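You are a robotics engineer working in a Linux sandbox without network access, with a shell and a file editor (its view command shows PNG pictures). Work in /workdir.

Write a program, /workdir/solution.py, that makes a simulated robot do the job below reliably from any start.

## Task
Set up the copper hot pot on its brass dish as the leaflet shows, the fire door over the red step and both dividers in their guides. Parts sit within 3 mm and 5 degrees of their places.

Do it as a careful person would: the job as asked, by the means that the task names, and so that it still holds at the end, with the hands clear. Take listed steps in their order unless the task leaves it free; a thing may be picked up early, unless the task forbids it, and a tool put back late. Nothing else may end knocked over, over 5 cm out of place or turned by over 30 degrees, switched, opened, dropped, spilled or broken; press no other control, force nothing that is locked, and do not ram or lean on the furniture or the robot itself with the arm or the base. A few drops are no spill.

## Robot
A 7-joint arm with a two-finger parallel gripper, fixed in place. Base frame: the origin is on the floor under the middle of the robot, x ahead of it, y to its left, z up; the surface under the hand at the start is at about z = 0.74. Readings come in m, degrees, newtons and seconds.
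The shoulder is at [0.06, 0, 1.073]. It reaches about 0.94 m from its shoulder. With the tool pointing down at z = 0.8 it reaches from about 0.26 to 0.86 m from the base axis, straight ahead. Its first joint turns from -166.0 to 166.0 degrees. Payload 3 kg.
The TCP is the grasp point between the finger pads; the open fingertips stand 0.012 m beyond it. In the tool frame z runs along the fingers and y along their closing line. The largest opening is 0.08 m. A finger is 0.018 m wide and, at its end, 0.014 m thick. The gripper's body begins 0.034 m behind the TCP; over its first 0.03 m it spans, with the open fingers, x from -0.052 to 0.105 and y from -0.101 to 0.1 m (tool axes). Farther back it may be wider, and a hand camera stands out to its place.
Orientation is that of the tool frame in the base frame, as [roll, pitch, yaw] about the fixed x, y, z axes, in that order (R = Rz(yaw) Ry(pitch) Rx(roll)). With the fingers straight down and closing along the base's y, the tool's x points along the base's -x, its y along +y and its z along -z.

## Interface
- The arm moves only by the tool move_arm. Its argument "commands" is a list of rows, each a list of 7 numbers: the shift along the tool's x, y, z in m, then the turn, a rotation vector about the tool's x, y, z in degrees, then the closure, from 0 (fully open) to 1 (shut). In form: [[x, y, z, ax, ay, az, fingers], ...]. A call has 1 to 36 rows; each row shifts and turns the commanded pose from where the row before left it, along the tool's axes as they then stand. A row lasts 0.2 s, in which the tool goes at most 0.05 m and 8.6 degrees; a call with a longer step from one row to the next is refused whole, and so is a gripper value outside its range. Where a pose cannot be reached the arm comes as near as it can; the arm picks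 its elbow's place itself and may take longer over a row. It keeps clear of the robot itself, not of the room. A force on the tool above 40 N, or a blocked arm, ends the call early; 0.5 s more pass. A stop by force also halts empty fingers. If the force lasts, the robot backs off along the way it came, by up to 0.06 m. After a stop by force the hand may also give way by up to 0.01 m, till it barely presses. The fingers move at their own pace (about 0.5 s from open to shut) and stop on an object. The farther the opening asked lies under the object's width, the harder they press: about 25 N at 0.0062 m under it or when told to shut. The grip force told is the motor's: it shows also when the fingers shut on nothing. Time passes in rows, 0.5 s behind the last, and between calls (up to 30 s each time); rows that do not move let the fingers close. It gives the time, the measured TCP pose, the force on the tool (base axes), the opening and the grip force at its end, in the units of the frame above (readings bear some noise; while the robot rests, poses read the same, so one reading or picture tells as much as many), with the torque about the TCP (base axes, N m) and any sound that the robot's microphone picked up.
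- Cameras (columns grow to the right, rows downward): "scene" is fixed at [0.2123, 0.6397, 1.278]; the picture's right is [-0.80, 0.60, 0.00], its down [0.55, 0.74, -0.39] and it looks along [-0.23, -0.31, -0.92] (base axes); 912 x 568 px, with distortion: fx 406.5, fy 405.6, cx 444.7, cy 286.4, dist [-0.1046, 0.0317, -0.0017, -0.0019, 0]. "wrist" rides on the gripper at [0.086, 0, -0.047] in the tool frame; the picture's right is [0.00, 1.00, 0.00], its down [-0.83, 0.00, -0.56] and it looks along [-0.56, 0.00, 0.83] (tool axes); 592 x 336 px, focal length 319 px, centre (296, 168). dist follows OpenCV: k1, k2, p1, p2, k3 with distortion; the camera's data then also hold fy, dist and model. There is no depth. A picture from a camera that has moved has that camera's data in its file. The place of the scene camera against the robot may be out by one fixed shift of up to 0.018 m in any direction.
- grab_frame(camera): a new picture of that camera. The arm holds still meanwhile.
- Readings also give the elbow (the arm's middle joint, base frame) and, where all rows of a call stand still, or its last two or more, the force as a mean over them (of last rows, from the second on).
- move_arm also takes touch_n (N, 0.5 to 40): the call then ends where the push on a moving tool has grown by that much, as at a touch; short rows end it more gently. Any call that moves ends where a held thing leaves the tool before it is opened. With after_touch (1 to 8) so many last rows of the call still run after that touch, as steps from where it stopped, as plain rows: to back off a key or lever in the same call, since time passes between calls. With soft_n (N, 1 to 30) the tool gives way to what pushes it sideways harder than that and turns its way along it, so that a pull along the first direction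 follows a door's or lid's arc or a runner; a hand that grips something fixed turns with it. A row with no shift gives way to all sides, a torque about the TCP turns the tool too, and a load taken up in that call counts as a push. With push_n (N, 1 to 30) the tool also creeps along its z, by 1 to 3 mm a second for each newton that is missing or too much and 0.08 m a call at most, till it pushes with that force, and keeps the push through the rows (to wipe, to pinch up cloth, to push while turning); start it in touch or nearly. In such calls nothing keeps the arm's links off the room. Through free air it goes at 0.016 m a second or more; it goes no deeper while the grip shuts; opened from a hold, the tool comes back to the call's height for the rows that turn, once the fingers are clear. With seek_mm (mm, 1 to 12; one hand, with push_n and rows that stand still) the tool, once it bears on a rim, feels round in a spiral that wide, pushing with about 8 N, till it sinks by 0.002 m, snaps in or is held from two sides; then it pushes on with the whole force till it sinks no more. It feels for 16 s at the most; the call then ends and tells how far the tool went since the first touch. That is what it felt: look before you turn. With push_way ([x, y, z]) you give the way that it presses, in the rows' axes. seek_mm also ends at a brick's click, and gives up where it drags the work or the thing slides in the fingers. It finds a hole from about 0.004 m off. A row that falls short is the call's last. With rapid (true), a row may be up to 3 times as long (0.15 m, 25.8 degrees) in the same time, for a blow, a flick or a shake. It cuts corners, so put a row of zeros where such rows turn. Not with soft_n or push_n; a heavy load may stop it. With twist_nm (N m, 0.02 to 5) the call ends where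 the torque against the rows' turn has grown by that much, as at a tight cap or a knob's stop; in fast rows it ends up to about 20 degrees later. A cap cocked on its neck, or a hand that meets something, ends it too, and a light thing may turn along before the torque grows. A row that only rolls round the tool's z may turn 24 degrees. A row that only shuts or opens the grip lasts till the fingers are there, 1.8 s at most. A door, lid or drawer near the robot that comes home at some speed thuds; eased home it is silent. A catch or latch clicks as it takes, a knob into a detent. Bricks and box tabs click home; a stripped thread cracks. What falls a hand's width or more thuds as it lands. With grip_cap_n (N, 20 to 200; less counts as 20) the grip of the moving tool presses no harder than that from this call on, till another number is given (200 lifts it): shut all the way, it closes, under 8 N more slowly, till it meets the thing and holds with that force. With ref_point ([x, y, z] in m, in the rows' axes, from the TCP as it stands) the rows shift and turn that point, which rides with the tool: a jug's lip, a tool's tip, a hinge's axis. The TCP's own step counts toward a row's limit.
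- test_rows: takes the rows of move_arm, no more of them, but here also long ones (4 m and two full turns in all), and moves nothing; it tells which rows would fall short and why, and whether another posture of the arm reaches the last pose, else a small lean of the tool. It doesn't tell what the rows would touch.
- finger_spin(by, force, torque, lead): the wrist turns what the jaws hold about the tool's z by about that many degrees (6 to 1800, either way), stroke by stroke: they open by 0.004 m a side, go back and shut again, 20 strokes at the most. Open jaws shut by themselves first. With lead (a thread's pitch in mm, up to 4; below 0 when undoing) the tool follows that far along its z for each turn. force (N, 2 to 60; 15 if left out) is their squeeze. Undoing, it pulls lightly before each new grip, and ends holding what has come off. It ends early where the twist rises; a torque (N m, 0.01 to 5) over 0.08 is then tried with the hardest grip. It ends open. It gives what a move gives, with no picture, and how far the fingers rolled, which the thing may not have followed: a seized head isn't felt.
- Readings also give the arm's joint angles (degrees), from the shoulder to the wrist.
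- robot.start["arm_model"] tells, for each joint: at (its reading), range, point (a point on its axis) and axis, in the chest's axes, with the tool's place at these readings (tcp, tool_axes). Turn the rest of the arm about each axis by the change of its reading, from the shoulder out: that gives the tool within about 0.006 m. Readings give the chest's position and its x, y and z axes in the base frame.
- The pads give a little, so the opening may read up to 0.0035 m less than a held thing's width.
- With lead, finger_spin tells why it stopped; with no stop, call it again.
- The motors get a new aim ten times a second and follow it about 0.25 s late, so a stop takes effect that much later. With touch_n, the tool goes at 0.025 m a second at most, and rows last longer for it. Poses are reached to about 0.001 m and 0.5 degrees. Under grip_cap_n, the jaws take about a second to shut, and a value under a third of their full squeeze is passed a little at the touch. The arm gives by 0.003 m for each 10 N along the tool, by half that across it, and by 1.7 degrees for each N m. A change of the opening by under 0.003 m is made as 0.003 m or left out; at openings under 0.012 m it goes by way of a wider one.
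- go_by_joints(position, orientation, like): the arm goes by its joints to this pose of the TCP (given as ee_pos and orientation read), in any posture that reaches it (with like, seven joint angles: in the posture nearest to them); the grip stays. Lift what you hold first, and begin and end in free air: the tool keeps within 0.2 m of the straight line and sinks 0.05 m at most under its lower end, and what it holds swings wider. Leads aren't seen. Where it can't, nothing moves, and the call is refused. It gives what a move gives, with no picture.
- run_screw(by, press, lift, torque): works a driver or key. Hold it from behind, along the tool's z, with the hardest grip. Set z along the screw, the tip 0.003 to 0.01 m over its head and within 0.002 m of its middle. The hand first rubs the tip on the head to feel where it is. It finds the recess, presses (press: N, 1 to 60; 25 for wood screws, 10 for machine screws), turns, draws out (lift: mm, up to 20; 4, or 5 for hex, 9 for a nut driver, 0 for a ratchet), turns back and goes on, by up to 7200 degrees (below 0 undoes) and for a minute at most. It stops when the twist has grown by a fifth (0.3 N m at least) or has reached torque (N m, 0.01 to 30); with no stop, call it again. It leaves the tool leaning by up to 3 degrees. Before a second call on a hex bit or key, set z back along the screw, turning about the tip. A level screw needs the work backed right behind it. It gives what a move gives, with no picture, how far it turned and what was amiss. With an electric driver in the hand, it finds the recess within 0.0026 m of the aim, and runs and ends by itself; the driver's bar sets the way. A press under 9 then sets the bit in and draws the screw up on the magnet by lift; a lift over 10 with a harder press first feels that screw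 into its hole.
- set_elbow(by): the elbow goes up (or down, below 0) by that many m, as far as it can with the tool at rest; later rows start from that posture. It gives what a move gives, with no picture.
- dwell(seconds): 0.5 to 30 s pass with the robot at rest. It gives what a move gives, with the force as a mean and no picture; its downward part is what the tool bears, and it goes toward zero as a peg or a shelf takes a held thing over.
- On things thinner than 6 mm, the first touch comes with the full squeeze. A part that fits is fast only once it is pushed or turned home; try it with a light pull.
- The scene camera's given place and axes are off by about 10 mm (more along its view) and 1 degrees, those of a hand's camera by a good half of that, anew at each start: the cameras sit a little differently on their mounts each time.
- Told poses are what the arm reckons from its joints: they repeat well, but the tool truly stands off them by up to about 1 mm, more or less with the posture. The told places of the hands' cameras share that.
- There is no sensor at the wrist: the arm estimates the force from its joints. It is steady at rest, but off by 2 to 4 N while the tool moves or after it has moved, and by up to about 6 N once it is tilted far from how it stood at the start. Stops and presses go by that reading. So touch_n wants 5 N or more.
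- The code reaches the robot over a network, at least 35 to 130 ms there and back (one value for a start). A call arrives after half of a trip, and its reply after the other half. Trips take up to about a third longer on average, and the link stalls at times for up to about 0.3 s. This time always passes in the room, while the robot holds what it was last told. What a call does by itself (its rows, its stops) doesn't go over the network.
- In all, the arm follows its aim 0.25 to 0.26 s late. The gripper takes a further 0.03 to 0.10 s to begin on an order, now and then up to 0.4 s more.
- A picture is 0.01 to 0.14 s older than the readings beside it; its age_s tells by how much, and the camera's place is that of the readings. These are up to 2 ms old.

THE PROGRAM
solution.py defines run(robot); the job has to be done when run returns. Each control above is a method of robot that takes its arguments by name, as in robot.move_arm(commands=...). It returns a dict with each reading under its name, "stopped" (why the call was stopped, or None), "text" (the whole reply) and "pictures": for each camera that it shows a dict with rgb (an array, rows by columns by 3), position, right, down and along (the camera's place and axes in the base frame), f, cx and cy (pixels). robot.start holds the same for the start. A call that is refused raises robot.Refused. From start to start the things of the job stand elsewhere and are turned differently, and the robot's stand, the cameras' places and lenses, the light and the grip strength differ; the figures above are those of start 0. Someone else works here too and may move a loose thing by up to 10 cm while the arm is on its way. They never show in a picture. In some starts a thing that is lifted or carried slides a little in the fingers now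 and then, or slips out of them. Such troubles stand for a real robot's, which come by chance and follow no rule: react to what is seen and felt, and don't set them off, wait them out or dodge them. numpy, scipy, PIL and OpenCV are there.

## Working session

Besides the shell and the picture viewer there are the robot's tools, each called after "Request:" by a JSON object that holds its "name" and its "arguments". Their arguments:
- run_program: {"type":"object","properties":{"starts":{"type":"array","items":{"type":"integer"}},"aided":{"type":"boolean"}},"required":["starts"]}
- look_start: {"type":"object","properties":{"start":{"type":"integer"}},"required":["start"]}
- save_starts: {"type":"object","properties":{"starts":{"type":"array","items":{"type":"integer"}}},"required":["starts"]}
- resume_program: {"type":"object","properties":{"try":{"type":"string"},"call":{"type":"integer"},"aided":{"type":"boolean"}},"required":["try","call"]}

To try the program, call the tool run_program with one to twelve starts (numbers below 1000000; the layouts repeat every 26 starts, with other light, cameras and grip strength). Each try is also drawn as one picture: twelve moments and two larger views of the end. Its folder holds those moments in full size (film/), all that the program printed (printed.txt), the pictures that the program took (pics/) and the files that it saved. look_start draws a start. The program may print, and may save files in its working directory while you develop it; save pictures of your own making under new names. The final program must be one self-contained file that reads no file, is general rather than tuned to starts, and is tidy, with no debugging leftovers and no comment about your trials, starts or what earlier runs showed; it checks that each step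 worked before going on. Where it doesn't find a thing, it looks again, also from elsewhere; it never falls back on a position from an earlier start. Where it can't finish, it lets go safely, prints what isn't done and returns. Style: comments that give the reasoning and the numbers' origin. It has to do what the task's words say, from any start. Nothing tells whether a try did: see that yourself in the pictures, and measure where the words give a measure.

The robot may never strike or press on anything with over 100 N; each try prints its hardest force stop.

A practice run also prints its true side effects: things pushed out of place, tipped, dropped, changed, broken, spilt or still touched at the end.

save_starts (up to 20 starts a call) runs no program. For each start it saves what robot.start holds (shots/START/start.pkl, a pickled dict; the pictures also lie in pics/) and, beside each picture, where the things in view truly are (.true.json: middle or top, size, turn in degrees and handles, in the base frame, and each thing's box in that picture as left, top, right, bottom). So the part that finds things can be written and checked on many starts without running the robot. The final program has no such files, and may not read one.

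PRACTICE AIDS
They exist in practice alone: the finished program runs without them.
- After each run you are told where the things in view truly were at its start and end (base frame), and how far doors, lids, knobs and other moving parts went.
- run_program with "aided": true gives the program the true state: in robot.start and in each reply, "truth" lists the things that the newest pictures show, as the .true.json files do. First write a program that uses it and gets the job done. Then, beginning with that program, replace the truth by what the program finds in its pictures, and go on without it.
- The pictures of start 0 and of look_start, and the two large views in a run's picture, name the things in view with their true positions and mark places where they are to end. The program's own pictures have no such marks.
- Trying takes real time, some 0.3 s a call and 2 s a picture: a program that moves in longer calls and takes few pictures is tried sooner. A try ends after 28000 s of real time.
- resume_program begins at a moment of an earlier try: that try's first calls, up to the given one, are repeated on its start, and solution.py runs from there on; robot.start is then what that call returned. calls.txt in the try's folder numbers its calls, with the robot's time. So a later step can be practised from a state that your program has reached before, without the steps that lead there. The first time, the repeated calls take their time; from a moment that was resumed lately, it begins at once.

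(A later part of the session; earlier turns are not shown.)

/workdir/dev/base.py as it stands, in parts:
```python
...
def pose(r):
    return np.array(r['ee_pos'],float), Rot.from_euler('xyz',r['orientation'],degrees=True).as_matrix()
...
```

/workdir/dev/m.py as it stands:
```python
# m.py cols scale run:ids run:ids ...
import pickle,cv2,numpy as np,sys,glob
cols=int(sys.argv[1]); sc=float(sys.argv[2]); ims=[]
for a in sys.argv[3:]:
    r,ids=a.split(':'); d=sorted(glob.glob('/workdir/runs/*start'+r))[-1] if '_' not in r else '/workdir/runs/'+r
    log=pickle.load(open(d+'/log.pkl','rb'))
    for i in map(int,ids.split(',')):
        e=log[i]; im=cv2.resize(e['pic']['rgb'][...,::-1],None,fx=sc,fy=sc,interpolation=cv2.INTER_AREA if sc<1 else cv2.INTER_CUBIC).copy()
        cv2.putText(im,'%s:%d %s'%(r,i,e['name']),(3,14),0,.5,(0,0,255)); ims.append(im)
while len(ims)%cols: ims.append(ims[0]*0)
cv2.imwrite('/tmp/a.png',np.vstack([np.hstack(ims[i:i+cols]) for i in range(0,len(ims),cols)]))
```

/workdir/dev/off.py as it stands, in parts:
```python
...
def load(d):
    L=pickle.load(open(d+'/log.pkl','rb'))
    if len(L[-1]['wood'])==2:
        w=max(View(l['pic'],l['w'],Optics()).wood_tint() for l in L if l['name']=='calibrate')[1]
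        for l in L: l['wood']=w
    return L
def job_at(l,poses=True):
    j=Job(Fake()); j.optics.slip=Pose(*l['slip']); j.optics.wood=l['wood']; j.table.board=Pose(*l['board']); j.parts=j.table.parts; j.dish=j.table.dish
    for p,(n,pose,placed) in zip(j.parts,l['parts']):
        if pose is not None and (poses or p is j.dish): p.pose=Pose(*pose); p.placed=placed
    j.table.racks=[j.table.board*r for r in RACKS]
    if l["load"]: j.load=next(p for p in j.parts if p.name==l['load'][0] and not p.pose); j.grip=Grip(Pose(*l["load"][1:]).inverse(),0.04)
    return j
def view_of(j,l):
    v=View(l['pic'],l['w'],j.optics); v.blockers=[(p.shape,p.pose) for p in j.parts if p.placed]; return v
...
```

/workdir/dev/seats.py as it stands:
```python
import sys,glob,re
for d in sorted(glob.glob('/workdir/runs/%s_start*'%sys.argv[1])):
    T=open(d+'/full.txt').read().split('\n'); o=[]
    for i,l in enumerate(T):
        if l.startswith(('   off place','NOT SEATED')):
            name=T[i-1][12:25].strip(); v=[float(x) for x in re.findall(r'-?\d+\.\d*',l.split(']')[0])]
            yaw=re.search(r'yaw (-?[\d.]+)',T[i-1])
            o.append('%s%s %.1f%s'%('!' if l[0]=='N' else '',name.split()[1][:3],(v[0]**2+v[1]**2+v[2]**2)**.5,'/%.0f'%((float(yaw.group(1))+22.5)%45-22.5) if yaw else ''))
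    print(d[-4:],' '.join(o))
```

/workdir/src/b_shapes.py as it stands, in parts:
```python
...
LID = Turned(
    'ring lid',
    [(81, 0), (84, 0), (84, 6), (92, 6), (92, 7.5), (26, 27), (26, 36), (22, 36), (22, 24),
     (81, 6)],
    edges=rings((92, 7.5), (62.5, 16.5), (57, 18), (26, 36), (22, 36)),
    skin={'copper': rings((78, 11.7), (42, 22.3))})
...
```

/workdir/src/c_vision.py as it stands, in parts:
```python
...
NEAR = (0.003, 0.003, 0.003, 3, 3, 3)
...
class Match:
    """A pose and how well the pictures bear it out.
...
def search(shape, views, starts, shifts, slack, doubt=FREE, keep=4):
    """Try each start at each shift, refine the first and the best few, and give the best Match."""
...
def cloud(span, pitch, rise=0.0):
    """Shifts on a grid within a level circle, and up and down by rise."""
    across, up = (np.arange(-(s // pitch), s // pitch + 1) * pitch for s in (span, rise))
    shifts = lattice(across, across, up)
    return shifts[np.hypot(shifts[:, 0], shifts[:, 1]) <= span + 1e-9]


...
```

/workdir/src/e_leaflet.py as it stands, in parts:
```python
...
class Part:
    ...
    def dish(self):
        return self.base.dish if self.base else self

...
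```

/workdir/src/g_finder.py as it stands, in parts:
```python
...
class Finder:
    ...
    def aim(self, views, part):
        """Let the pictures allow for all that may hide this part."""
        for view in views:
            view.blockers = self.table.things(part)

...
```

```bash
cd /workdir; python3 dev/seats.py 032; grep -n -A32 "== ring lid" runs/032_start1048/full.txt | head -48; echo ------; grep -n -A36 "== flue pipe" runs/032_start1026/full.txt | head -60; echo -----; grep -A14 "== ring lid" runs/032_start1029/full.txt | head -16; head -2 runs/032_start1029/full.txt; python3 dev/m.py 2 1 032_start1048:60,61 032_start1026:74,75
```

```text
1025 hol 0.7 blo 1.3 rin 0.4 sta 1.2/1 pot 1.0/1 div 0.6/1 div 0.5/1 lid 0.5 pip 0.5 cap 0.6
1026 hol 0.5 blo 1.7 rin 0.9 !sta 1.1/2 sta 0.6/-1 pot 1.0/-1 div 0.5/-0 div 0.1/-1 lid 0.7 pip 1.6
1027 hol 0.6 blo 2.3 rin 0.5 sta 1.2/1 pot 0.8/1 div 1.2/1 div 0.8/0 lid 0.3 pip 0.3 cap 1.1
1028 hol 0.8 blo 0.3 rin 0.1 sta 0.8/-0 pot 0.7/-0 div 1.1/0 div 0.6/-0 lid 0.7 pip 0.6 cap 0.5
1029 hol 0.8 blo 0.8 rin 0.9 sta 1.0/-0 pot 1.0/-0 div 0.5/-1 div 1.4/-0 lid 0.6 pip 1.0 cap 1.1
1030 hol 1.3 blo 1.7 rin 1.0 sta 1.4/0 pot 0.5/1 div 0.7/1 div 2.0/1 lid 0.6 pip 1.1 cap 0.8
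1031 hol 1.6 blo 2.0 rin 0.4 sta 0.7/2 !pot 0.4/3 pot 0.7/2 div 0.3/3 div 0.5/2 lid 1.6 pip 0.4 cap 0.9
1048 hol 0.8 blo 1.7 rin 1.3 sta 1.3/2 pot 0.7/2 div 1.6/2 div 1.5/2 lid 1.7 lid 1.9
80:== ring lid  call 162 pic 44 t=390
81-   locate   ring lid      at [526.3 757.3 770.4] tilt 0.3 e0.83 c0.91 s1.00
82-   move ring lid from tilt 0 to seat tilt 0: width 52 part lean 40 world lean 40/40 room 11.4 short 0, call 166
83-   feel take: short 0.7 lean 40 bearing 14 [-0.7, -1.2, -0.7]
84-   width 52.0
85-   [call 176 t=432] STOP stopped in row 15: the force on the tool passed its limit at 40 N (the at [0.2615, 0.7204, 0.912]
86-   feel lower: short 5.1 lean 40 bearing 30 [-0.5, -0.9, -2.4]
87:== ring lid  call 178 pic 47 t=435
88-   locate   ring lid      at [262.2 721.6 887.5] tilt 0.3 e0.78 c0.90 s1.00
89-   off place [-0.2  1.7  0.2] tilt 0.3 rel dish [ -0.1   2.  116.5]
90-== flue pipe  call 182 pic 49 t=442
91-   locate   flue pipe     at [393.2 584.8 783.8] tilt 0.1 e0.65 c0.83 s1.00
92-   move flue pipe from tilt 0 to seat tilt 0: width 38 part lean 0 world lean 0/0 room 23.8 short 0, call 186
93-   feel take: short 0.5 lean 0 bearing 32 [0.6, -0.2, 0.5]
94-   width 39.4
95-   [call 193 t=470] STOP stopped in row 10: the held thing left the tool; the commanded pose is at [0.323, 0.6572, 0.9539]
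96-flue pipe: it slipped out of the fingers
97-   recover: tool [323.  657.2 953.9] foot 159 up, 87 from dish, call 193 t=470
98-== flue pipe  call 194 pic 52 t=472
99-seek flue pipe, call 194 pic 52
100-   seek     flue pipe     at [291.8 615.5 773.8] tilt 91.5
101-   locate   flue pipe     at [291.8 615.8 773.2] tilt 91.8 e0.75 c0.91 s1.00
102-check_stack: dish moved [0. 0. 0.] 0.0
103:== ring lid  call 202 pic 56 t=490
104-   locate   ring lid      at [262.2 721.7 887.5] tilt 0.3 e0.78 c0.90 s1.00
105-   off place [-0.3  1.9  0.2] tilt 0.3 rel dish [ -0.1   2.2 116.5]
106-== flue pipe  call 206 pic 58 t=502
107-   locate   flue pipe     at [291.7 616.  772.9] tilt 91.7 e0.76 c0.93 s1.00
108-make_room flue pipe, call 210 pic 60
109-flue pipe: there is no way to take hold of it
110-== flue pipe  call 211 pic 60 t=522
111-   locate   flue pipe     at [291.9 615.9 773.2] tilt 91.9 e0.75 c0.94 s1.00
112-make_room flue pipe, call 215 pic 62
113-flue pipe: there is no way to take hold of it
114-== flue pipe  call 216 pic 62 t=537
115-   locate   flue pipe     at [291.8 615.7 773.1] tilt 91.7 e0.76 c0.92 s1.00
116-make_room flue pipe, call 220 pic 64
117-flue pipe: there is no way to take hold of it
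118-== flue pipe  call 221 pic 64 t=553
119-   locate   flue pipe     at [291.9 615.8 773.1] tilt 91.8 e0.77 c0.94 s1.00
120-make_room flue pipe, call 225 pic 66
121-flue pipe: there is no way to take hold of it
122-== flue pipe  call 226 pic 66 t=568
123-   locate   flue pipe     at [291.7 615.9 773.1] tilt 91.8 e0.77 c0.94 s1.00
124-make_room flue pipe, call 230 pic 68
125-flue pipe: there is no way to take hold of it
126-== flue pipe  call 231 pic 68 t=584
127-   locate   flue pipe     at [291.8 615.8 773.1] tilt 91.9 e0.76 c0.92 s1.00
------
93:== flue pipe  call 188 pic 52 t=456
94-   locate   flue pipe     at [382.9 347.8 782.5] tilt 0.1 e0.72 c0.73 s1.00
95-   move flue pipe from tilt 0 to seat tilt 0: width 38 part lean 0 world lean 0/0 room 27.3 short 0, call 192
96-   feel take: short 0.6 lean 0 bearing 15 [-0.4, 1.6, 0.8]
97-   width 39.6
98-   [call 199 t=484] STOP stopped in row 11: the held thing left the tool; the commanded pose is at [0.4277, 0.4803, 0.9389]
99-flue pipe: it slipped out of the fingers
100-   recover: tool [427.7 480.3 938.9] foot 146 up, 127 from dish, call 199 t=484
101:== flue pipe  call 200 pic 55 t=485
102-seek flue pipe, call 200 pic 55
103-   seek     flue pipe     at [319.9 425.7 772.2] tilt 91.6
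104-   locate   flue pipe     at [320.5 426.  772.1] tilt 91.8 e0.75 c0.89 s1.00
105-make_room flue pipe, call 208 pic 59
106-   locate   damper cap    at [284.2 406.4 758.5] tilt 29.3 e0.58 c0.92 s0.99
107-move damper cap from tilt 29 to board tilt 0: width 16 part lean 8 world lean 22/8 room 7.9 short 0, call 212
108-   feel take: short 1.1 lean 22 bearing -4 [1.3, 4.2, 0.5]
109-   width 15.8
110-   [call 222 t=538] STOP stopped in row 10: the held thing left the tool; the commanded pose is at [0.2398, 0.5222, 0.8144]
111-flue pipe: it slipped out of the fingers
112-   recover: tool [239.8 522.2 814.4] foot 35 up, 191 from dish, call 222 t=538
113:== flue pipe  call 223 pic 62 t=540
114-seek damper cap, call 223 pic 62
115-   seek     damper cap    at [242.8 560.9 762.7] tilt 132.2
116-   locate   flue pipe     at [325.4 431.3 772. ] tilt 91.9 e0.71 c0.84 s1.00
117-move flue pipe from tilt 92 to board tilt 0: width 39 part lean 40 world lean 53/40 room 1.9 short 0, call 231
118-   feel take: short 1.0 lean 54 bearing 71 [-0.8, 2.8, -2.2]
119-   width 39.6
120-   feel lower: short 3.4 lean 40 bearing 75 [-0.2, -0.4, 1.9]
121:== flue pipe  call 242 pic 67 t=584
122-   locate   flue pipe     at [345.7 434.7 782.4] tilt 0.2 e0.66 c0.81 s1.00
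123-   move flue pipe from tilt 0 to seat tilt 0: width 38 part lean 0 world lean 0/0 room 29.3 short 0, call 246
124-   feel take: short 1.3 lean 0 bearing 23 [-1.4, 3.8, 1.4]
125-   width 39.4
126-   feel lower: short 3.3 lean 0 bearing 19 [-0.2, 2.3, 1.5]
127:== flue pipe  call 257 pic 70 t=617
128-   locate   flue pipe     at [413.6 606.5 933.3] tilt 0.6 e0.67 c1.00 s1.00
129-   off place [0.6 1.5 0.1] tilt 0.6 rel dish [  1.    1.8 150.3]
130-== damper cap  call 261 pic 72 t=623
131-   locate   damper cap    at [242.5 560.3 764.4] tilt 125.3 e0.65 c0.90 s0.99
132-make_room damper cap, call 265 pic 74
133-damper cap: there is no way to take hold of it
134-== damper cap  call 266 pic 74 t=642
135-   locate   damper cap    at [242.6 560.3 764.7] tilt 125.3 e0.65 c0.89 s0.99
136-make_room damper cap, call 270 pic 76
137-damper cap: there is no way to take hold of it
138-== damper cap  call 271 pic 76 t=658
139-   locate   damper cap    at [242.6 560.2 764.6] tilt 125.3 e0.66 c0.89 s0.99
140-make_room damper cap, call 275 pic 78
141-damper cap: there is no way to take hold of it
142-== damper cap  call 276 pic 78 t=675
143-   locate   damper cap    at [242.6 560.3 764.6] tilt 125.0 e0.64 c0.91 s0.99
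144-make_room damper cap, call 280 pic 80
145-damper cap: there is no way to take hold of it
146-== damper cap  call 281 pic 80 t=691
147-   locate   damper cap    at [242.5 560.1 764.8] tilt 125.3 e0.65 c0.89 s0.99
148-make_room damper cap, call 285 pic 82
149-damper cap: there is no way to take hold of it
150-== damper cap  call 286 pic 82 t=706
151-   locate   damper cap    at [242.6 560.1 765. ] tilt 125.0 e0.67 c0.88 s0.99
152-make_room damper cap, call 290 pic 84
-----
== ring lid  call 164 pic 49 t=387
   locate   ring lid      at [742.4 258.5 769.4] tilt 0.1 e0.89 c0.95 s1.00
   move ring lid from tilt 0 to seat tilt 0: width 52 part lean 0 world lean 0/0 room 28.1 short 0, call 168
   feel take: short 0.5 lean 0 bearing 19 [-0.5, 1.1, 1.6]
   width 52.7
   feel lower: short 0.7 lean 0 bearing 26 [-0.2, -0.4, 0.2]
== ring lid  call 180 pic 52 t=429
   locate   ring lid      at [553.5 464.5 885.8] tilt 0.2 e0.83 c0.95 s1.00
   off place [ 0.4 -0.5  0. ] tilt 0.2 rel dish [  0.6   0.1 116.6]
== flue pipe  call 184 pic 54 t=435
   locate   flue pipe     at [329.1 406.2 782. ] tilt 0.2 e0.72 c0.73 s1.00
   move flue pipe from tilt 0 to seat tilt 0: width 38 part lean 0 world lean 0/0 room 29.1 short 0, call 188
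   feel take: short 0.9 lean 0 bearing 25 [-0.9, 1.3, 1.2]
   width 39.5
   feel lower: short 2.7 lean 0 bearing 23 [-0.5, 0.4, 0.4]
== flue pipe  call 199 pic 57 t=473
   calib    brass dish    at [553.  464.9 758.3] tilt 0.0 yaw -44.8/None
   slip [ 4.6 -4.1  2. ] [ 0.2  0.3 -0.2] wood [0.12, 0.36, 4.67]
```

View /tmp/a.png

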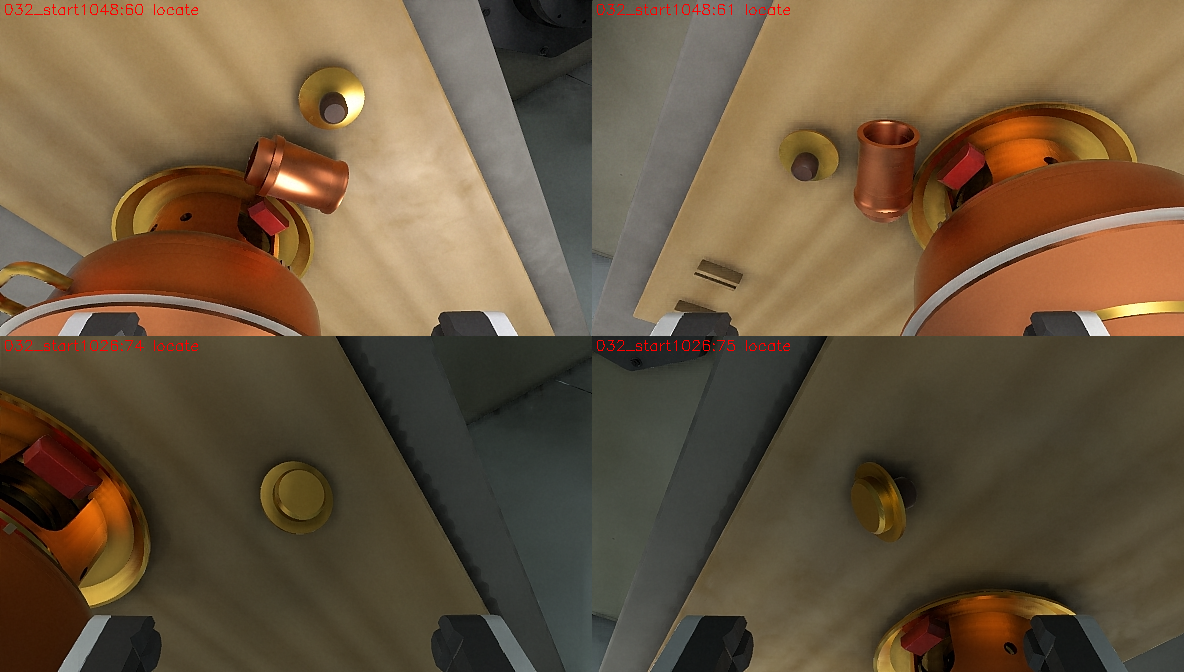

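```bash
cd /workdir && python3 - <<'E'
import pickle
E=pickle.load(open('runs/032_start1048/events.pkl','rb'))
for e in E:
    if 172<=e[0]<=178: print(e[:6],e[7:9],repr(e[9][-120:]) if e[0]==176 else '')
E
sed -n 174,180p runs/032_start1048/calls.txt | cut -c1-400; sed -n 1,110p src/b_shapes.py | grep -v '^$'; sed -n 160,198p src/b_shapes.py; sed -n 212,222p src/b_shapes.py; sed -n 235,246p src/b_shapes.py
```

```text
(172, 414.0, [0.5259, 0.7541, 0.8261], 0.052, None, [-0.2, -0.3, -3.2]) (5, 'carry') 
(173, 418.6, [0.2638, 0.7166, 0.9765], 0.0518, None, [-1.2, -1.9, -2.5]) (20, 'carry') 
(174, 420.2, [0.263, 0.7166, 0.9601], 0.0518, None, [-1.2, -1.2, -1.6]) (5, '<lambda>') 
(175, 428.0, [0.2631, 0.7177, 0.9242], 0.0518, None, [0.7, -2.7, -1.5]) (36, '<lambda>') 
(176, 431.6, [0.2615, 0.7204, 0.912], 0.052, 'stopped in row 15: the force on the tool passed its limit at 40 N (the readings are from after the stop); the commanded pose is now the measured one', [-0.5, -0.9, -2.4]) (15, '<lambda>') ' on the tool passed its limit at 40 N (the readings are from after the stop); the commanded pose is now the measured one'
(177, 432.6, [0.2617, 0.7204, 0.912], 0.0701, None, [-0.3, -1.1, -0.1]) (1, 'deliver') 
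(178, 434.6, [0.2678, 0.6945, 0.9423], 0.0701, None, [-0.8, -0.1, -1.4]) (7, 'back_off') 
174 420.2 s move_arm
175 428.0 s move_arm
176 431.6 s move_arm
177 432.6 s move_arm
178 434.6 s move_arm
179 438.0 s move_arm
180 438.1 s grab_frame
# ---------------------------------------------------------------- the parts
# Each part has its origin in the middle of its foot and z up. The figures are
# mm, measured on the parts. An edge is an array of rows [point, direction].
SPACING = 3.0   # mm between the sample points of an edge
def line(*corners):
    """The edge that runs straight from corner to corner."""
    rows = []
    for a, b in zip(np.array(corners[:-1], float), np.array(corners[1:], float)):
        n = max(1, round(np.linalg.norm(b - a) / SPACING))
        rows += [[(a + (b - a) * (i + 0.5) / n) * MM, unit(b - a)] for i in range(n)]
    return np.array(rows)
def polar(r, degrees, z):
    return r * level(degrees) + z * UP
def arc(r, z, start=0.0, end=360.0):
    """An edge round the axis. Big circles need no more than 90 points."""
    n = max(2, round(min(np.radians(r) / SPACING, 0.25) * (end - start)))
    angles = start + (np.arange(n) + 0.5) * (end - start) / n
    return np.array([[polar(r, a, z) * MM, level(a + 90)] for a in angles])
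def both_sides(edge):
    """An edge together with its twin half a turn round the axis."""
    return np.concatenate([edge, edge * [-1, -1, 1]])
def rings(*circles):
    return np.concatenate([arc(r, z) for r, z in circles])
class Shape:
    """What a part looks like and the room that it takes.
    edges: where the picture changes sharply. skin: for each colour, places that show it.
    keys, key_skin: those of them that tell how the part is turned.
    period: the turn after which it looks the same, 0 for a round part.
    fittings: blocks that stand out from it, as (size, middle of the foot).
    feigned: the share of its edges that other things of its colour can feign.
    flips: the turns about its x axis after which it looks much the same.
    """
    def __init__(self, name, hull, edges=None, skin=None, keys=None, key_skin=None, period=0,
                 fittings=(), feigned=0.36, flips=()):
        self.name, self.hull, self.period, self.feigned = name, hull, period, feigned
        self.edges, self.skin, self.flips = edges, skin or {}, flips
        self.fittings = [(Box(name, size), Pose(np.array(at) * MM)) for size, at in fittings]
        self.keys, self.key_skin = keys, key_skin or {}
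        self.radius = np.hypot(hull[:, 0], hull[:, 1]).max()
        self.height = hull[:, 2].max()
        self.middle = UP * self.height / 2
        self.span = np.hypot(self.radius, self.height / 2)   # of a ball that holds it
        # Tilting lifts its middle up to the tilt from which it still rights itself. Beyond
        # that the middle sinks, down to the tilt at which it lies on its side.
        sinks = np.diff([-((hull - self.middle) @ turn([0, 1, 0], a)[2]).min() for a in range(181)]) < 0
        self.rights = sinks.argmax()
        self.lies = self.rights + sinks[self.rights:].argmin()
    def distance(self, points):
        """How far points (own frame) are from the part; below 0 inside it."""
        raise NotImplementedError
    def posed(self, middle, R):
        """The pose that has its middle at this point."""
        return Pose(middle - R @ self.middle, R)
    def flipped(self, pose, degrees=180):
        return self.posed(pose(self.middle), pose.R @ turn([1, 0, 0], degrees))
    def limbs(self, eye):
        """The edges where a curved wall turns out of the sight of this eye."""
        return np.empty((0, 2, 3))
    def hides(self, points, eye):
        """Which of the points (own frame) the part hides from the eye."""
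        toward = unit(eye - points)
        nearest = ((self.middle - points) * toward).sum(axis=1)
        steps = np.arange(0, 2 * min(self.span, 0.11), 1.5 * MM)
        along = np.minimum(np.maximum(nearest - self.span, 1.5 * MM)[:, None] + steps,
                           np.linalg.norm(eye - points, axis=1)[:, None])
        return self.distance(points[:, None] + toward[:, None] * along[..., None]).min(axis=1) < -0.6 * MM
class Turned(Shape):
    """A part that is its section, a counter-clockwise polygon of (r, z), spun round z."""
    CELL, BORDER = 0.25, 40.0   # mm: grain and margin of the table of distances
    def __init__(self, name, section, **looks):
        self.section = np.array(section, float)
        outline = [np.linspace(a, b, int(np.linalg.norm(b - a) / 20) + 1, endpoint=False)
                   for a, b in zip(self.section, np.roll(self.section, -1, axis=0))]
        hull = [arc(r, z)[::3, 0] for r, z in np.concatenate(outline) if r > 0]
        super().__init__(name, np.concatenate(hull), **looks)
        cells = (self.section + [0, self.BORDER]) / self.CELL
        size = (cells.max(axis=0) + self.BORDER / self.CELL).astype(int)
        solid = np.zeros(size[::-1], np.uint8)
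        cv2.fillPoly(solid, [np.round(cells).astype(np.int32)], 1)
        outside, inside = (cv2.distanceTransform(m, cv2.DIST_L2, 5) for m in (1 - solid, solid))
        self.table = (outside - np.maximum(inside - 1, 0)) * self.CELL * MM
    def distance(self, points):
        cell = self.CELL * MM
        i = np.hypot(points[..., 0], points[..., 1]) / cell + 0.5
        j = (points[..., 2] + self.BORDER * MM) / cell + 0.5
HOLDER = Turned(
    'fuel holder',
    [(0, 0), (24, 0), (24, 21), (23, 22), (21, 22), (20.5, 20), (20.5, 3), (0, 3)],
    edges=rings((24, 1), (23.8, 21.2), (21, 22), (20.5, 3.4)),
    skin={'steel': rings((22, 22), (14, 3), (14, 0))},
    flips=[180])

BLOCK = Turned(
    'fuel block',
    [(0, 0), (17, 0), (18.5, 1.5), (18.5, 26.5), (17, 28), (0, 28)],
    edges=rings((18.5, 1.6), (18.5, 26.4)),
    skin={'pink': rings((13, 0), (18.5, 7), (18.5, 21), (13, 28))})

BURNER = Turned(
    'burner ring',
    [(25, 0), (28, 0), (28, 23), (25, 26), (11.5, 26), (11.5, 22), (22, 22), (22, 8), (25, 8)],
    edges=rings((28, 0), (28, 23), (25, 26), (11.5, 26), (25, 0)),
    skin={'black': rings((28, 6), (28, 18), (21, 26), (18, 22))},
    flips=[180])

# The fire door, 46 degrees wide and 41 high, faces -y. The pot's keys go into two
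# notches on the x axis, 16 degrees wide and 8 deep. A brass band runs round over the door.
DOOR = [(-113, 0), (-113, 30), (-110, 36), (-102, 40.5), (-90, 41), (-78, 40.5), (-70, 36),
        (-67, 30), (-67, 0)]
STAND = Turned(
    'fire stand',
    [(51.7, 0), (55.3, 0), (55.3, 62), (51.7, 62)],
    edges=rings((51.7, 62), (55.3, 62), (55.5, 47.7), (56, 44), (55.3, 0), (51.7, 0)),
    skin={'copper': rings((55.3, 55), (51.7, 50), (55.3, 14), (51.7, 14))},
    keys=np.concatenate(
        [line(*[polar(r, a, z) for a, z in DOOR]) for r in (51.7, 55.3)]
        + [both_sides(line(*[polar(r, a, z) for a, z in ((-8, 62), (-8, 54), (8, 54), (8, 62))]))
           for r in (51.7, 55.3)]
        + [both_sides(line(polar(51.7, a, 62), polar(55.3, a, 62))) for a in (-8, 8)]),
    key_skin={'not copper': np.concatenate(
        [arc(r, z, -108, -72) for r in (51.7, 55.3) for z in (8, 20, 32)])},
    period=360, flips=[180])

# The handles lie on the x axis, the guides for the dividers on the y axis.
    fittings=[((10, 10, 38), (0, y, 12)) for y in (-78, -31, 31, 78)]
    + [((28, 44, 8), (x, 0, 48)) for x in (-102, 102)])

# The corners at its foot are cut off.
PLATE = [(-17, 0), (17, 0), (25, 8), (25, 42.5), (23.5, 44), (-23.5, 44), (-25, 42.5), (-25, 8), (-17, 0)]
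DIVIDER = Box(
    'broth divider', (3, 50, 44),
    edges=np.concatenate([line(*[(x, y, z) for y, z in PLATE]) for x in (-1.5, 1.5)]),
    skin={'steel': line((0, -24, 44), (0, 24, 44))},
    period=180, feigned=0.46, flips=[90, 180, 270])

    skin={'copper': rings((18.6, 52), (19, 38), (19.5, 24))},
    feigned=0.42, flips=[180])

CAP = Turned(
    'damper cap',
    [(0, 0), (13, 0), (14.5, 2), (14.5, 7), (21, 7), (21, 8.5), (6, 14), (8, 16), (8, 26),
     (5.5, 29), (0, 29)],
    edges=rings((21, 8), (13.5, 0.5), (7.5, 15), (7.7, 26.5), (5.5, 29)),
    skin={'brass': rings((17, 10), (12, 11.9), (18, 7), (9, 0)), 'dark': rings((8, 21), (3, 29))},
    feigned=0.45)
```

```bash
cd /workdir && cat dev/o7.py; echo ----; cat dev/o9.py; echo ---; cat dev/drops.py
```

```text
exec(open('/workdir/dev/off.py').read())
def trial(run,ids,name,near,true=None,verbose=False,k=0):
    L=load('/workdir/runs/'+run)
    l=L[ids[0]]; j=job_at(l); T=j.table; F=j.finder
    c=[p for p in T.parts if p.name==name]; part=next((p for p in c if not p.pose),c[k])
    if true is None: t=truth([L[i] for i in ids],name,np.array(near)); true=np.array(t['centre']); tt=t['tilt']
    else: tt=-1
    part.pose=None; part.placed=False; part.last=np.array(near if near is not None else true)
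    vs=[view_of(j,L[i]) for i in ids]
    old=F.fit
    def fit(*a):
        t=time.time(); m=old(*a)
        if verbose: print('    ',(m.pose(part.shape.middle)-true)*1000,'tilt %.0f score %.0f e %.2f c %.2f n %d seen %.2f worth %.1f cov %.0f'%(m.pose.tilt,m.score,m.edges,m.colour,m.count,m.seen,m.score*(m.edges-CHANCE),F.covered(part,m.pose,vs)),m.believable,F.possible(part,m.pose),'%.0fs'%(time.time()-t))
        return m
    F.fit=fit
    t=time.time(); r,w=F.spot(part,vs,None if near is None else np.array(near))
    print(run,ids,name,'->',r and ((r(part.shape.middle)-true)*1000,'tilt %.0f/%d'%(r.tilt,tt)),'worth %.0f  %.0fs'%(w,time.time()-t),flush=True)
    return j,part,vs,r
if __name__=='__main__':
  F=np.array([-0.098, 0.583, 0.773]); V=len(sys.argv)>2
  cases=[('019_start160',(30,31),'fire stand',[.42,.42,.752],np.array([0.467,0.424,0.807])),
  ('019_start161',(48,49),'fire stand',[.17,.64,.752],np.array([0.149,0.669,0.812])),
  ('019_start165',(55,56),'broth divider',[.42,.57,.752],np.array([0.442,0.594,0.753])),
  ('018_start159',(78,79),'flue pipe',[.2,.55,.752],F),
  ('018_start159',(82,83),'flue pipe',[.258,.588,.9],F),
  ('018_start159',(86,87),'flue pipe',[.258,.67,.9],F),
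  ('018_start176',(85,86),'flue pipe',[.48,.54,.93],np.array([0.48, 0.549, 0.932])),
  ('017_start150',(13,14),'fuel holder',[.3,.51,.752],np.array([0.277,0.538,0.777]))]
  cases+=[('020_start204',(57,58),'flue pipe',[.614,.265,.752],np.array([0.258,0.669,0.021])),('020_start201',(52,53),'flue pipe',[.412,.606,.752],None),
  ('020_start203',(22,23),'fuel block',[.24,.48,.752],None),('020_start203',(38,39),'fuel block',[.29,.545,.752],None),('020_start203',(59,60),'fire stand',[.3,.55,.752],None),('020_start203',(108,109),'damper cap',[.37,.23,.752],None)]
  cases+=[('026_start1006',(27,28),'fire stand',[.21,.77,.752],np.array([0.24, 0.75, 0.797]))]
  for c in cases[int(sys.argv[1])::2]: trial(*c,verbose=V)
----
exec(open('/workdir/dev/off.py').read())
for d in sorted(glob.glob('/workdir/runs/02[68]_start*')+glob.glob('/workdir/runs/027_start20[58]'))[int(sys.argv[1])::2]:
    L=load(d); i=10
    while i<len(L):
        n={'locate':2,'seek':2,'approach':1,'overview':3,'check_stack':2}[L[i]['name']]; g=list(range(i,i+n)); i+=n
        if g[-1]>=len(L) or L[g[0]]['name']=='check_stack': continue
        j=job_at(L[g[-1]]); vs=[view_of(j,L[k]) for k in g]
        for k,p in enumerate(j.parts):
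            if p.pose and not p.placed and (p.name!=L[g[0]]['part'] or k==7 and not j.parts[6].placed):
                j.finder.aim(vs,p); s=Match(p.shape,p.pose,vs)
                if s.count>=60 and s.seen>=.3:
                    m=max(s,Match(p.shape,refine(p.shape,p.pose,vs,NEAR,reaches=(6,4,2,1.5)),vs),key=lambda m:m.score)
                    if m.edges<(.6 if m.colour<.4 else .36):
                        nxt=[l['parts'][k][1] for l in L[i:] if l['name']=='approach' and l['part']==p.name and l['parts'][k][1] is not None]
                        dist=1000*np.linalg.norm(Pose(*nxt[0])(p.shape.middle)-p.middle) if nxt else -1
                        m2=max(m,search(p.shape,vs,[p.pose],cloud(.006,.002,.004),.002,NEAR),key=lambda m:m.score)
                        print(d[-4:],g[0],L[g[0]]['name'][:4],p.name[-6:],'n%d s%.2f e%.2f c%.2f | e%.2f c%.2f | %.0f'%(s.count,s.seen,m.edges,m.colour,m2.edges,m2.colour,dist),flush=True)
---
# practice only: let go of parts in mid-carry, to exercise the recovery
DROP={'fuel holder':.15,'fuel block':.15,'burner ring':.2,'fire stand':.35,'copper pot':.3,'broth divider':.25,'ring lid':.45,'flue pipe':.45,'damper cap':.55}
RNG=[]; DONE=set()
_send=Arm.send
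def send(arm,rows,**o):
    job=JOB and JOB[0]
    if job and job.load and arm.held and not o and inspect.stack()[2].function=='carry' and len(rows)>6 and job.load not in DONE:
        if not RNG: RNG.append(np.random.default_rng(int(abs(LOG[0]['pic']['rgb'].astype(int).sum()))))
        DONE.add(job.load)
        if RNG[0].random()<DROP[job.load.name]:
            k=int(RNG[0].integers(1,len(rows))); _send(arm,rows[:k]); arm.held=None
            _send(arm,[[0.]*6+[0.]]) if job.load.shape is not STAND and job.load.shape is not DIVIDER else _send(arm,[[0.]*6+[.7]])
            print('DROP %s at row %d/%d, foot %.0f mm up, %.0f mm from dish'%(job.load.name,k,len(rows),1000*((arm.tool*job.hold).p[2]-job.table.top),1000*np.linalg.norm((arm.tool.p-job.table.dish.middle)[:2])))
            raise Trouble('it slipped out of the fingers')
    return _send(arm,rows,**o)
Arm.send=send
```

```bash
cd /workdir && grep -h -B4 "passed its limit" runs/0[0-3]*/full.txt | grep -E "move|STOP" | cut -c1-170 | tail -40; python3 - <<'E'
import pickle,glob
E=pickle.load(open(glob.glob('/workdir/runs/029_start214/events.pkl')[0],'rb'))
for i,e in enumerate(E):
    if e[4] and 'passed its limit' in e[4]:
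        for f in E[i-4:i+2]: print(f[0],f[1],f[2],f[3],(f[4] or '')[:80],f[5],f[7:9])
import re,collections,numpy as np
D=collections.defaultdict(list)
for f in sorted(glob.glob('/workdir/runs/0[23]*/full.txt')):
    n=None
    for l in open(f):
        m=re.search(r'move (.*?) from tilt \d+ to seat.* short (\d+)',l)
        if m: n=m[1] if m[2]=='0' else None
        elif 'move ' in l and 'to board' in l: n=None
        m=re.search(r'feel lower: short ([\d.]+)',l)
        if m and n: D[n].append(float(m[1]))
for k,v in D.items(): print(k,len(v),np.percentile(v,[0,10,50,90,97,100]).round(1))
E
```

```text
   [call 338 t=902] STOP stopped in row 19: the force on the tool passed its limit at 40 N (the at [-0.0683, 0.6768, 1.1124]
burner ring: a move was stopped: stopped in row 19: the force on the tool passed its limit at 40 N (the readings are from after the stop); the commanded pose is now the m
   [call 342 t=914] STOP stopped in row 21: the force on the tool passed its limit at 46 N (the at [-0.0946, 0.673, 1.1069]
burner ring: a move was stopped: stopped in row 21: the force on the tool passed its limit at 46 N (the readings are from after the stop); the commanded pose is now the m
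   [call 346 t=925] STOP stopped in row 21: the force on the tool passed its limit at 40 N (the at [-0.0933, 0.675, 1.1043]
burner ring: a move was stopped: stopped in row 21: the force on the tool passed its limit at 40 N (the readings are from after the stop); the commanded pose is now the m
   [call 243 t=531] STOP stopped in row 4: the force on the tool passed its limit at 40 N (the  at [0.2038, 0.5496, 0.8278]
flue pipe: a move was stopped: stopped in row 16: the arm was blocked (forearm on something outside); the commanded pose is now the measured one
move flue pipe from tilt 91 to board tilt 0: width 39 part lean 56 world lean 35/56 room 4.4 short 0, call 407
   [call 408 t=1105] STOP stopped in row 15: the force on the tool passed its limit at 61 N (the at [0.7533, 0.1168, 0.8199]
flue pipe: a move was stopped: stopped in row 15: the force on the tool passed its limit at 61 N (the readings are from after the stop); the commanded pose is now the mea
move flue pipe from tilt 92 to board tilt 0: width 39 part lean 56 world lean 36/56 room 3.9 short 0, call 413
   [call 414 t=1124] STOP stopped in row 16: the force on the tool passed its limit at 40 N (the at [0.7525, 0.1177, 0.8173]
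flue pipe: a move was stopped: stopped in row 16: the force on the tool passed its limit at 40 N (the readings are from after the stop); the commanded pose is now the mea
move flue pipe from tilt 91 to board tilt 0: width 39 part lean 56 world lean 35/56 room 4.6 short 0, call 430
   [call 431 t=1172] STOP stopped in row 15: the force on the tool passed its limit at 73 N (the at [0.7534, 0.1179, 0.8234]
flue pipe: a move was stopped: stopped in row 15: the force on the tool passed its limit at 73 N (the readings are from after the stop); the commanded pose is now the mea
move flue pipe from tilt 92 to board tilt 0: width 39 part lean 56 world lean 36/56 room 4.2 short 0, call 453
   [call 454 t=1239] STOP stopped in row 16: the force on the tool passed its limit at 40 N (the at [0.7543, 0.1186, 0.8261]
flue pipe: a move was stopped: stopped in row 16: the force on the tool passed its limit at 40 N (the readings are from after the stop); the commanded pose is now the mea
   move ring lid from tilt 0 to seat tilt 0: width 52 part lean 16 world lean 16/16 room 27.9 short 0, call 265
   [call 276 t=711] STOP stopped in row 3: the force on the tool passed its limit at 114 N (the at [0.2145, 0.72, 0.9168]
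   [call 281 t=726] STOP stopped in row 5: the force on the tool passed its limit at 40 N (the  at [0.2149, 0.7208, 0.9147]
   move ring lid from tilt 0 to seat tilt 0: width 52 part lean 40 world lean 40/40 room 11.4 short 0, call 166
   [call 176 t=432] STOP stopped in row 15: the force on the tool passed its limit at 40 N (the at [0.2615, 0.7204, 0.912]
272 696.6 [0.214, 0.7198, 0.9744] 0.0521  [0.7, -2.5, -3.6] (19, 'move')
273 698.0 [0.2144, 0.7208, 0.9597] 0.0521  [1.0, -2.9, -3.6] (4, 'feel')
274 705.8 [0.2144, 0.7192, 0.9253] 0.0518  [0.7, -0.6, -2.5] (36, 'feel')
275 709.6 [0.2148, 0.7187, 0.9141] 0.0518 stopped in row 16: the force on the tool changed by as much as was asked; the co [1.3, -1.7, -2.6] (17, 'feel')
276 710.8 [0.2145, 0.72, 0.9168] 0.0521 stopped in row 3: the force on the tool passed its limit at 114 N (the readings  [0.5, -4.6, 1.8] (7, 'feel')
277 712.8 [0.2139, 0.7202, 0.9566] 0.0518  [0.6, 0.3, -3.0] (7, 'move')
277 712.8 [0.2139, 0.7202, 0.9566] 0.0518  [0.6, 0.3, -3.0] (7, 'move')
278 713.6 [0.2146, 0.7205, 0.9585] 0.0518  [1.4, -2.2, -3.4] (1, 'feel')
279 721.4 [0.2149, 0.7208, 0.9214] 0.0518  [1.3, -1.2, -2.0] (36, 'feel')
280 723.9 [0.2144, 0.7204, 0.9164] 0.0518 stopped in row 10: the force on the tool changed by as much as was asked; the co [0.4, -2.8, -4.5] (15, 'feel')
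281 725.5 [0.2149, 0.7208, 0.9147] 0.0521 stopped in row 5: the force on the tool passed its limit at 40 N (the readings a [0.2, -1.3, -0.9] (9, 'feel')
282 727.7 [0.2151, 0.7211, 0.9089] 0.0521  [-0.8, -2.9, 1.4] (8, 'feel')
fuel holder 46 [2.4 2.6 3.2 8.6 9.2 9.2]
burner ring 40 [2.1 2.3 2.8 3.4 3.8 3.9]
fire stand 40 [ 2.3  2.5  3.2  3.9  5.7 11.4]
copper pot 41 [ 2.6  2.8  3.1  3.6 11.  15.5]
broth divider 81 [ 2.2  2.5  2.9  7.4 17.  40.4]
ring lid 39 [0.5 1.1 3.4 4.7 5.4 9.3]
damper cap 30 [2.6 2.9 3.2 3.7 4.  4.3]
flue pipe 32 [ 2.6  2.7  3.3  4.5 12.1 12.3]
fuel block 8 [3.7 3.8 9.4 9.6 9.6 9.6]
```

```bash
cd /workdir && cat > dev/o13.py <<'E'
exec(open('/workdir/dev/off.py').read())
for d in sorted(glob.glob('/workdir/runs/03[12]_start*')):
    L=load(d); o=d[-4:]; i=10
    while i<len(L)-1:
        if L[i]['name']=='locate' and L[i+1]['name']=='locate':
            j=job_at(L[i+1]); lid=j.parts[8]; pot=j.parts[5]; vs=[view_of(j,L[k]) for k in (i,i+1)]
            if j.parts[7].placed and lid.pose and np.linalg.norm((lid.pose.p-pot.pose.p)[:2])<.01:
                j.finder.aim(vs,lid); s=Match(LID,lid.pose,vs)
                if s.count>150:
                    m=search(LID,vs,[lid.pose],cloud(.005,.001,.002),.001,NEAR)
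                    o+=' | %s %s t%.1f e%.2f'%(L[i]['part'][-3:],(m.pose.p-j.dish.pose.p)*1000,m.pose.tilt,m.edges)
            i+=2
        else: i+=1
    print(o,flush=True)
E
python3 dev/o13.py; python3 dev/m.py 2 1 032_start1029:52,53,62,63
```

```text
1021 | lid [ -0.1   0.7 116.8] t0.1 e0.79 | ipe [ -0.3   0.8 116.7] t0.2 e0.74 | cap [ -0.3   0.6 116.4] t0.3 e0.72
1022 | lid [  0.6   2.6 116.6] t0.3 e0.83 | lid [  1.   -1.4 116.2] t0.4 e0.79 | lid [  0.1   0.9 116.3] t0.3 e0.79 | ipe [  0.1   0.8 116.5] t0.4 e0.74 | cap [  0.3   1.2 116.6] t0.5 e0.77
1023 | lid [  0.4   0.8 116.7] t0.1 e0.77 | ipe [  0.5   0.6 116.8] t0.2 e0.75 | cap [  0.2   0.7 116.6] t0.0 e0.78
1024 | lid [  1.3   1.  116.6] t0.2 e0.82 | ipe [  1.3   0.8 116.5] t0.3 e0.73 | cap [  1.5   0.8 116.4] t0.2 e0.77
1025 | lid [ -1.    0.3 116.9] t0.1 e0.84 | ipe [ -1.2   0.1 117. ] t0.1 e0.79 | cap [ -0.9   0.1 116.7] t0.2 e0.78
1026 | lid [  0.8   0.3 116.4] t0.2 e0.82 | ipe [  0.8   0.3 116.8] t0.4 e0.75
1027 | lid [ -0.4   0.  116.5] t0.3 e0.84 | ipe [ -0.2  -0.3 116.9] t0.1 e0.83 | cap [ -0.3  -0.3 116.8] t0.2 e0.82
1028 | lid [ -0.   -0.7 116.7] t0.3 e0.84 | ipe [  0.   -0.7 116.9] t0.4 e0.79 | cap [  0.1  -0.7 116.7] t0.4 e0.81
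1029 | lid [  0.5  -0.3 116.6] t0.2 e0.83 | ipe [  3.7  -0.1 116.7] t0.3 e0.78 | cap [  3.7   0.2 116.9] t0.3 e0.82
1030 | lid [  0.6  -0.3 116.5] t0.1 e0.83 | ipe [  0.6  -0.5 116.7] t0.2 e0.78 | cap [ -0.1  -0.4 116.5] t0.3 e0.80
1031 | lid [ -0.2  -1.4 116.3] t0.3 e0.85 | ipe [ -0.3  -1.5 116.4] t0.4 e0.80 | cap [ -0.2  -1.6 116.6] t0.4 e0.85
1048 | lid [ -0.1   2.  116.5] t0.3 e0.78 | lid [ -0.1   2.2 116.5] t0.3 e0.78
```

View /tmp/a.png

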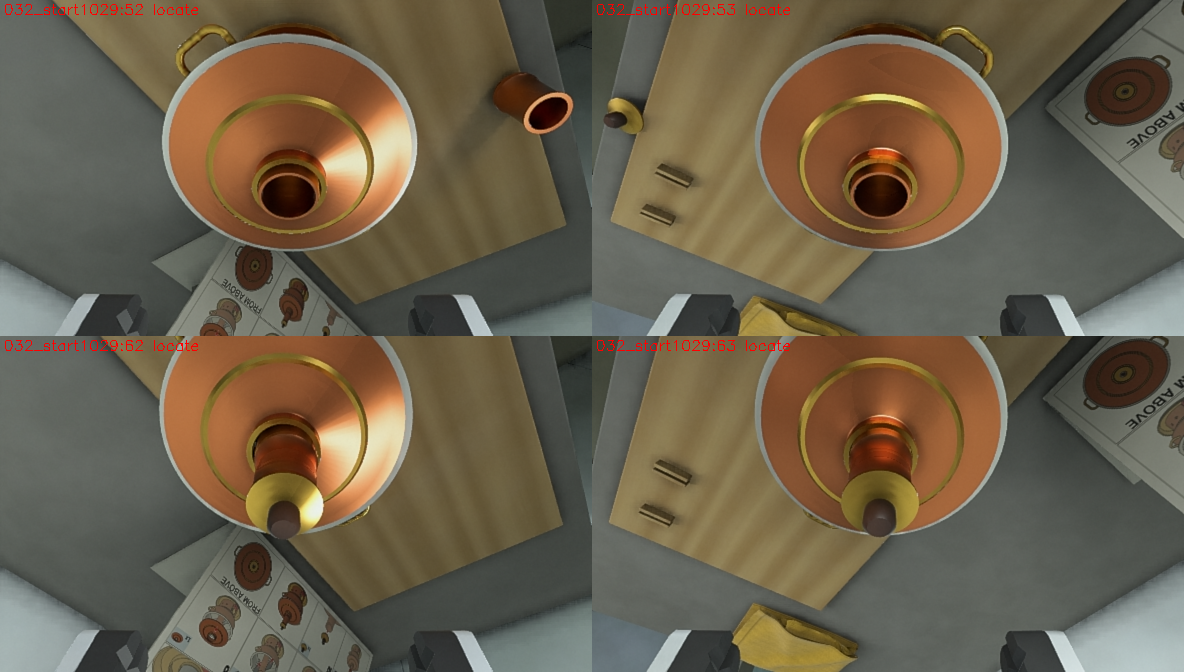

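```bash
cd /workdir && python3 - <<'E'
import pickle
E=pickle.load(open('runs/032_start1029/events.pkl','rb'))
for e in E:
    if 175<=e[0]<=200: print(e[0],e[1],e[2],e[3],(e[4] or '')[:60],e[5],e[7:9])
E
cat > dev/o14.py <<'E'
exec(open('/workdir/dev/off.py').read())
L=load('/workdir/runs/032_start1029')
for i in range(52,64):
    j=job_at(L[max(i,54)]); vs=[view_of(j,L[i])]; o='%d %s'%(i,L[i]['name'])
    for p in (j.parts[8],j.parts[5]):
        j.finder.aim(vs,p); s=Match(p.shape,p.pose,vs)
        if s.count>30:
            m=search(p.shape,vs,[p.pose],cloud(.005,.001,0),.001,(.003,.003,1e-4,.1,.1,3))
            o+=' | %s %s n%d e%.2f'%(p.name,(m.pose.p-j.dish.pose.p)*1000,m.count,m.edges)
    print(o)
E
python3 dev/o14.py; ls runs/032_start1029/film | head -20
```

```text
175 413.3 [0.5537, 0.4647, 0.9715] 0.0527  [0.1, 0.3, -1.6] (19, 'carry')
176 414.8 [0.5531, 0.4656, 0.9548] 0.0527  [0.0, -0.4, -2.6] (5, '<lambda>')
177 422.6 [0.5534, 0.4661, 0.9194] 0.0527  [-1.4, -0.2, -1.1] (36, '<lambda>')
178 426.1 [0.5536, 0.4655, 0.9042] 0.053  [-0.2, -0.4, 0.2] (15, '<lambda>')
179 426.9 [0.5536, 0.4656, 0.9043] 0.07  [-0.2, -0.4, 1.9] (1, 'deliver')
180 428.8 [0.553, 0.4656, 0.9451] 0.07  [-1.1, 0.0, -0.2] (7, 'back_off')
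181 431.0 [0.5624, 0.4152, 1.0377] 0.08  [-1.0, 1.3, -1.0] (8, 'travel')
183 435.3 [0.504, 0.4736, 1.0394] 0.08  [-0.2, 0.9, 0.1] (18, 'travel')
185 443.4 [0.3314, 0.3957, 0.8776] 0.08  [-0.5, 0.1, 0.7] (18, 'travel')
187 447.7 [0.3196, 0.4071, 0.8777] 0.08  [0.0, -1.0, -0.2] (18, 'travel')
189 452.6 [0.3285, 0.4065, 0.838] 0.056  [-1.7, -0.2, 0.3] (16, 'travel')
191 453.9 [0.329, 0.4056, 0.8216] 0.056  [-0.7, 0.3, 0.9] (3, 'take')
192 456.4 [0.3296, 0.4059, 0.7932] 0.056  [-0.9, 1.3, 1.2] (10, '<lambda>')
193 457.9 [0.3295, 0.4059, 0.7933] 0.0395  [-0.6, -0.3, 0.6] (1, 'take')
194 460.2 [0.3295, 0.4055, 0.823] 0.0395  [0.2, 0.7, -2.3] (5, 'carry')
195 464.0 [0.5535, 0.4661, 0.9789] 0.0395  [-0.6, 0.6, -0.9] (16, 'carry')
196 465.8 [0.5539, 0.465, 0.959] 0.0395  [-0.6, 0.5, -0.5] (6, '<lambda>')
197 470.2 [0.5542, 0.4652, 0.9441] 0.0395 stopped in row 18: the force on the tool changed by as much  [-0.5, 0.4, 0.4] (18, '<lambda>')
198 471.1 [0.5542, 0.4652, 0.9441] 0.0565  [-0.8, 0.5, 0.2] (1, 'deliver')
199 472.9 [0.5529, 0.4651, 0.984] 0.0565  [-1.2, 0.4, -0.5] (6, 'back_off')
200 475.1 [0.5561, 0.4546, 1.028] 0.08  [-0.2, -0.6, 0.3] (8, 'travel')
52 locate | ring lid [  0.6  -0.5 116.6] n350 e0.86 | copper pot [ 0.9 -0.2 58.5] n188 e0.89
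53 locate | ring lid [  0.5  -0.2 116.6] n350 e0.86 | copper pot [ 0.7  0.3 58.5] n187 e0.90
54 locate
55 locate
56 approach
57 locate | ring lid [  3.8  -0.3 116.6] n279 e0.80 | copper pot [ 2.4  0.2 58.5] n91 e0.71
58 locate | ring lid [  3.6   0.  116.6] n280 e0.81 | copper pot [ 2.4  0.4 58.5] n83 e0.82
59 locate
60 locate
61 approach
62 locate | ring lid [  3.8   0.2 116.6] n280 e0.81 | copper pot [ 2.3  0.8 58.5] n97 e0.72
63 locate | ring lid [  3.7   0.1 116.6] n282 e0.81 | copper pot [ 2.6  0.6 58.5] n89 e0.81
00_0s.png
01_29s.png
02_61s.png
03_83s.png
04_112s.png
05_148s.png
06_177s.png
07_227s.png
08_277s.png
09_349s.png
10_423s.png
11_523s.png
```

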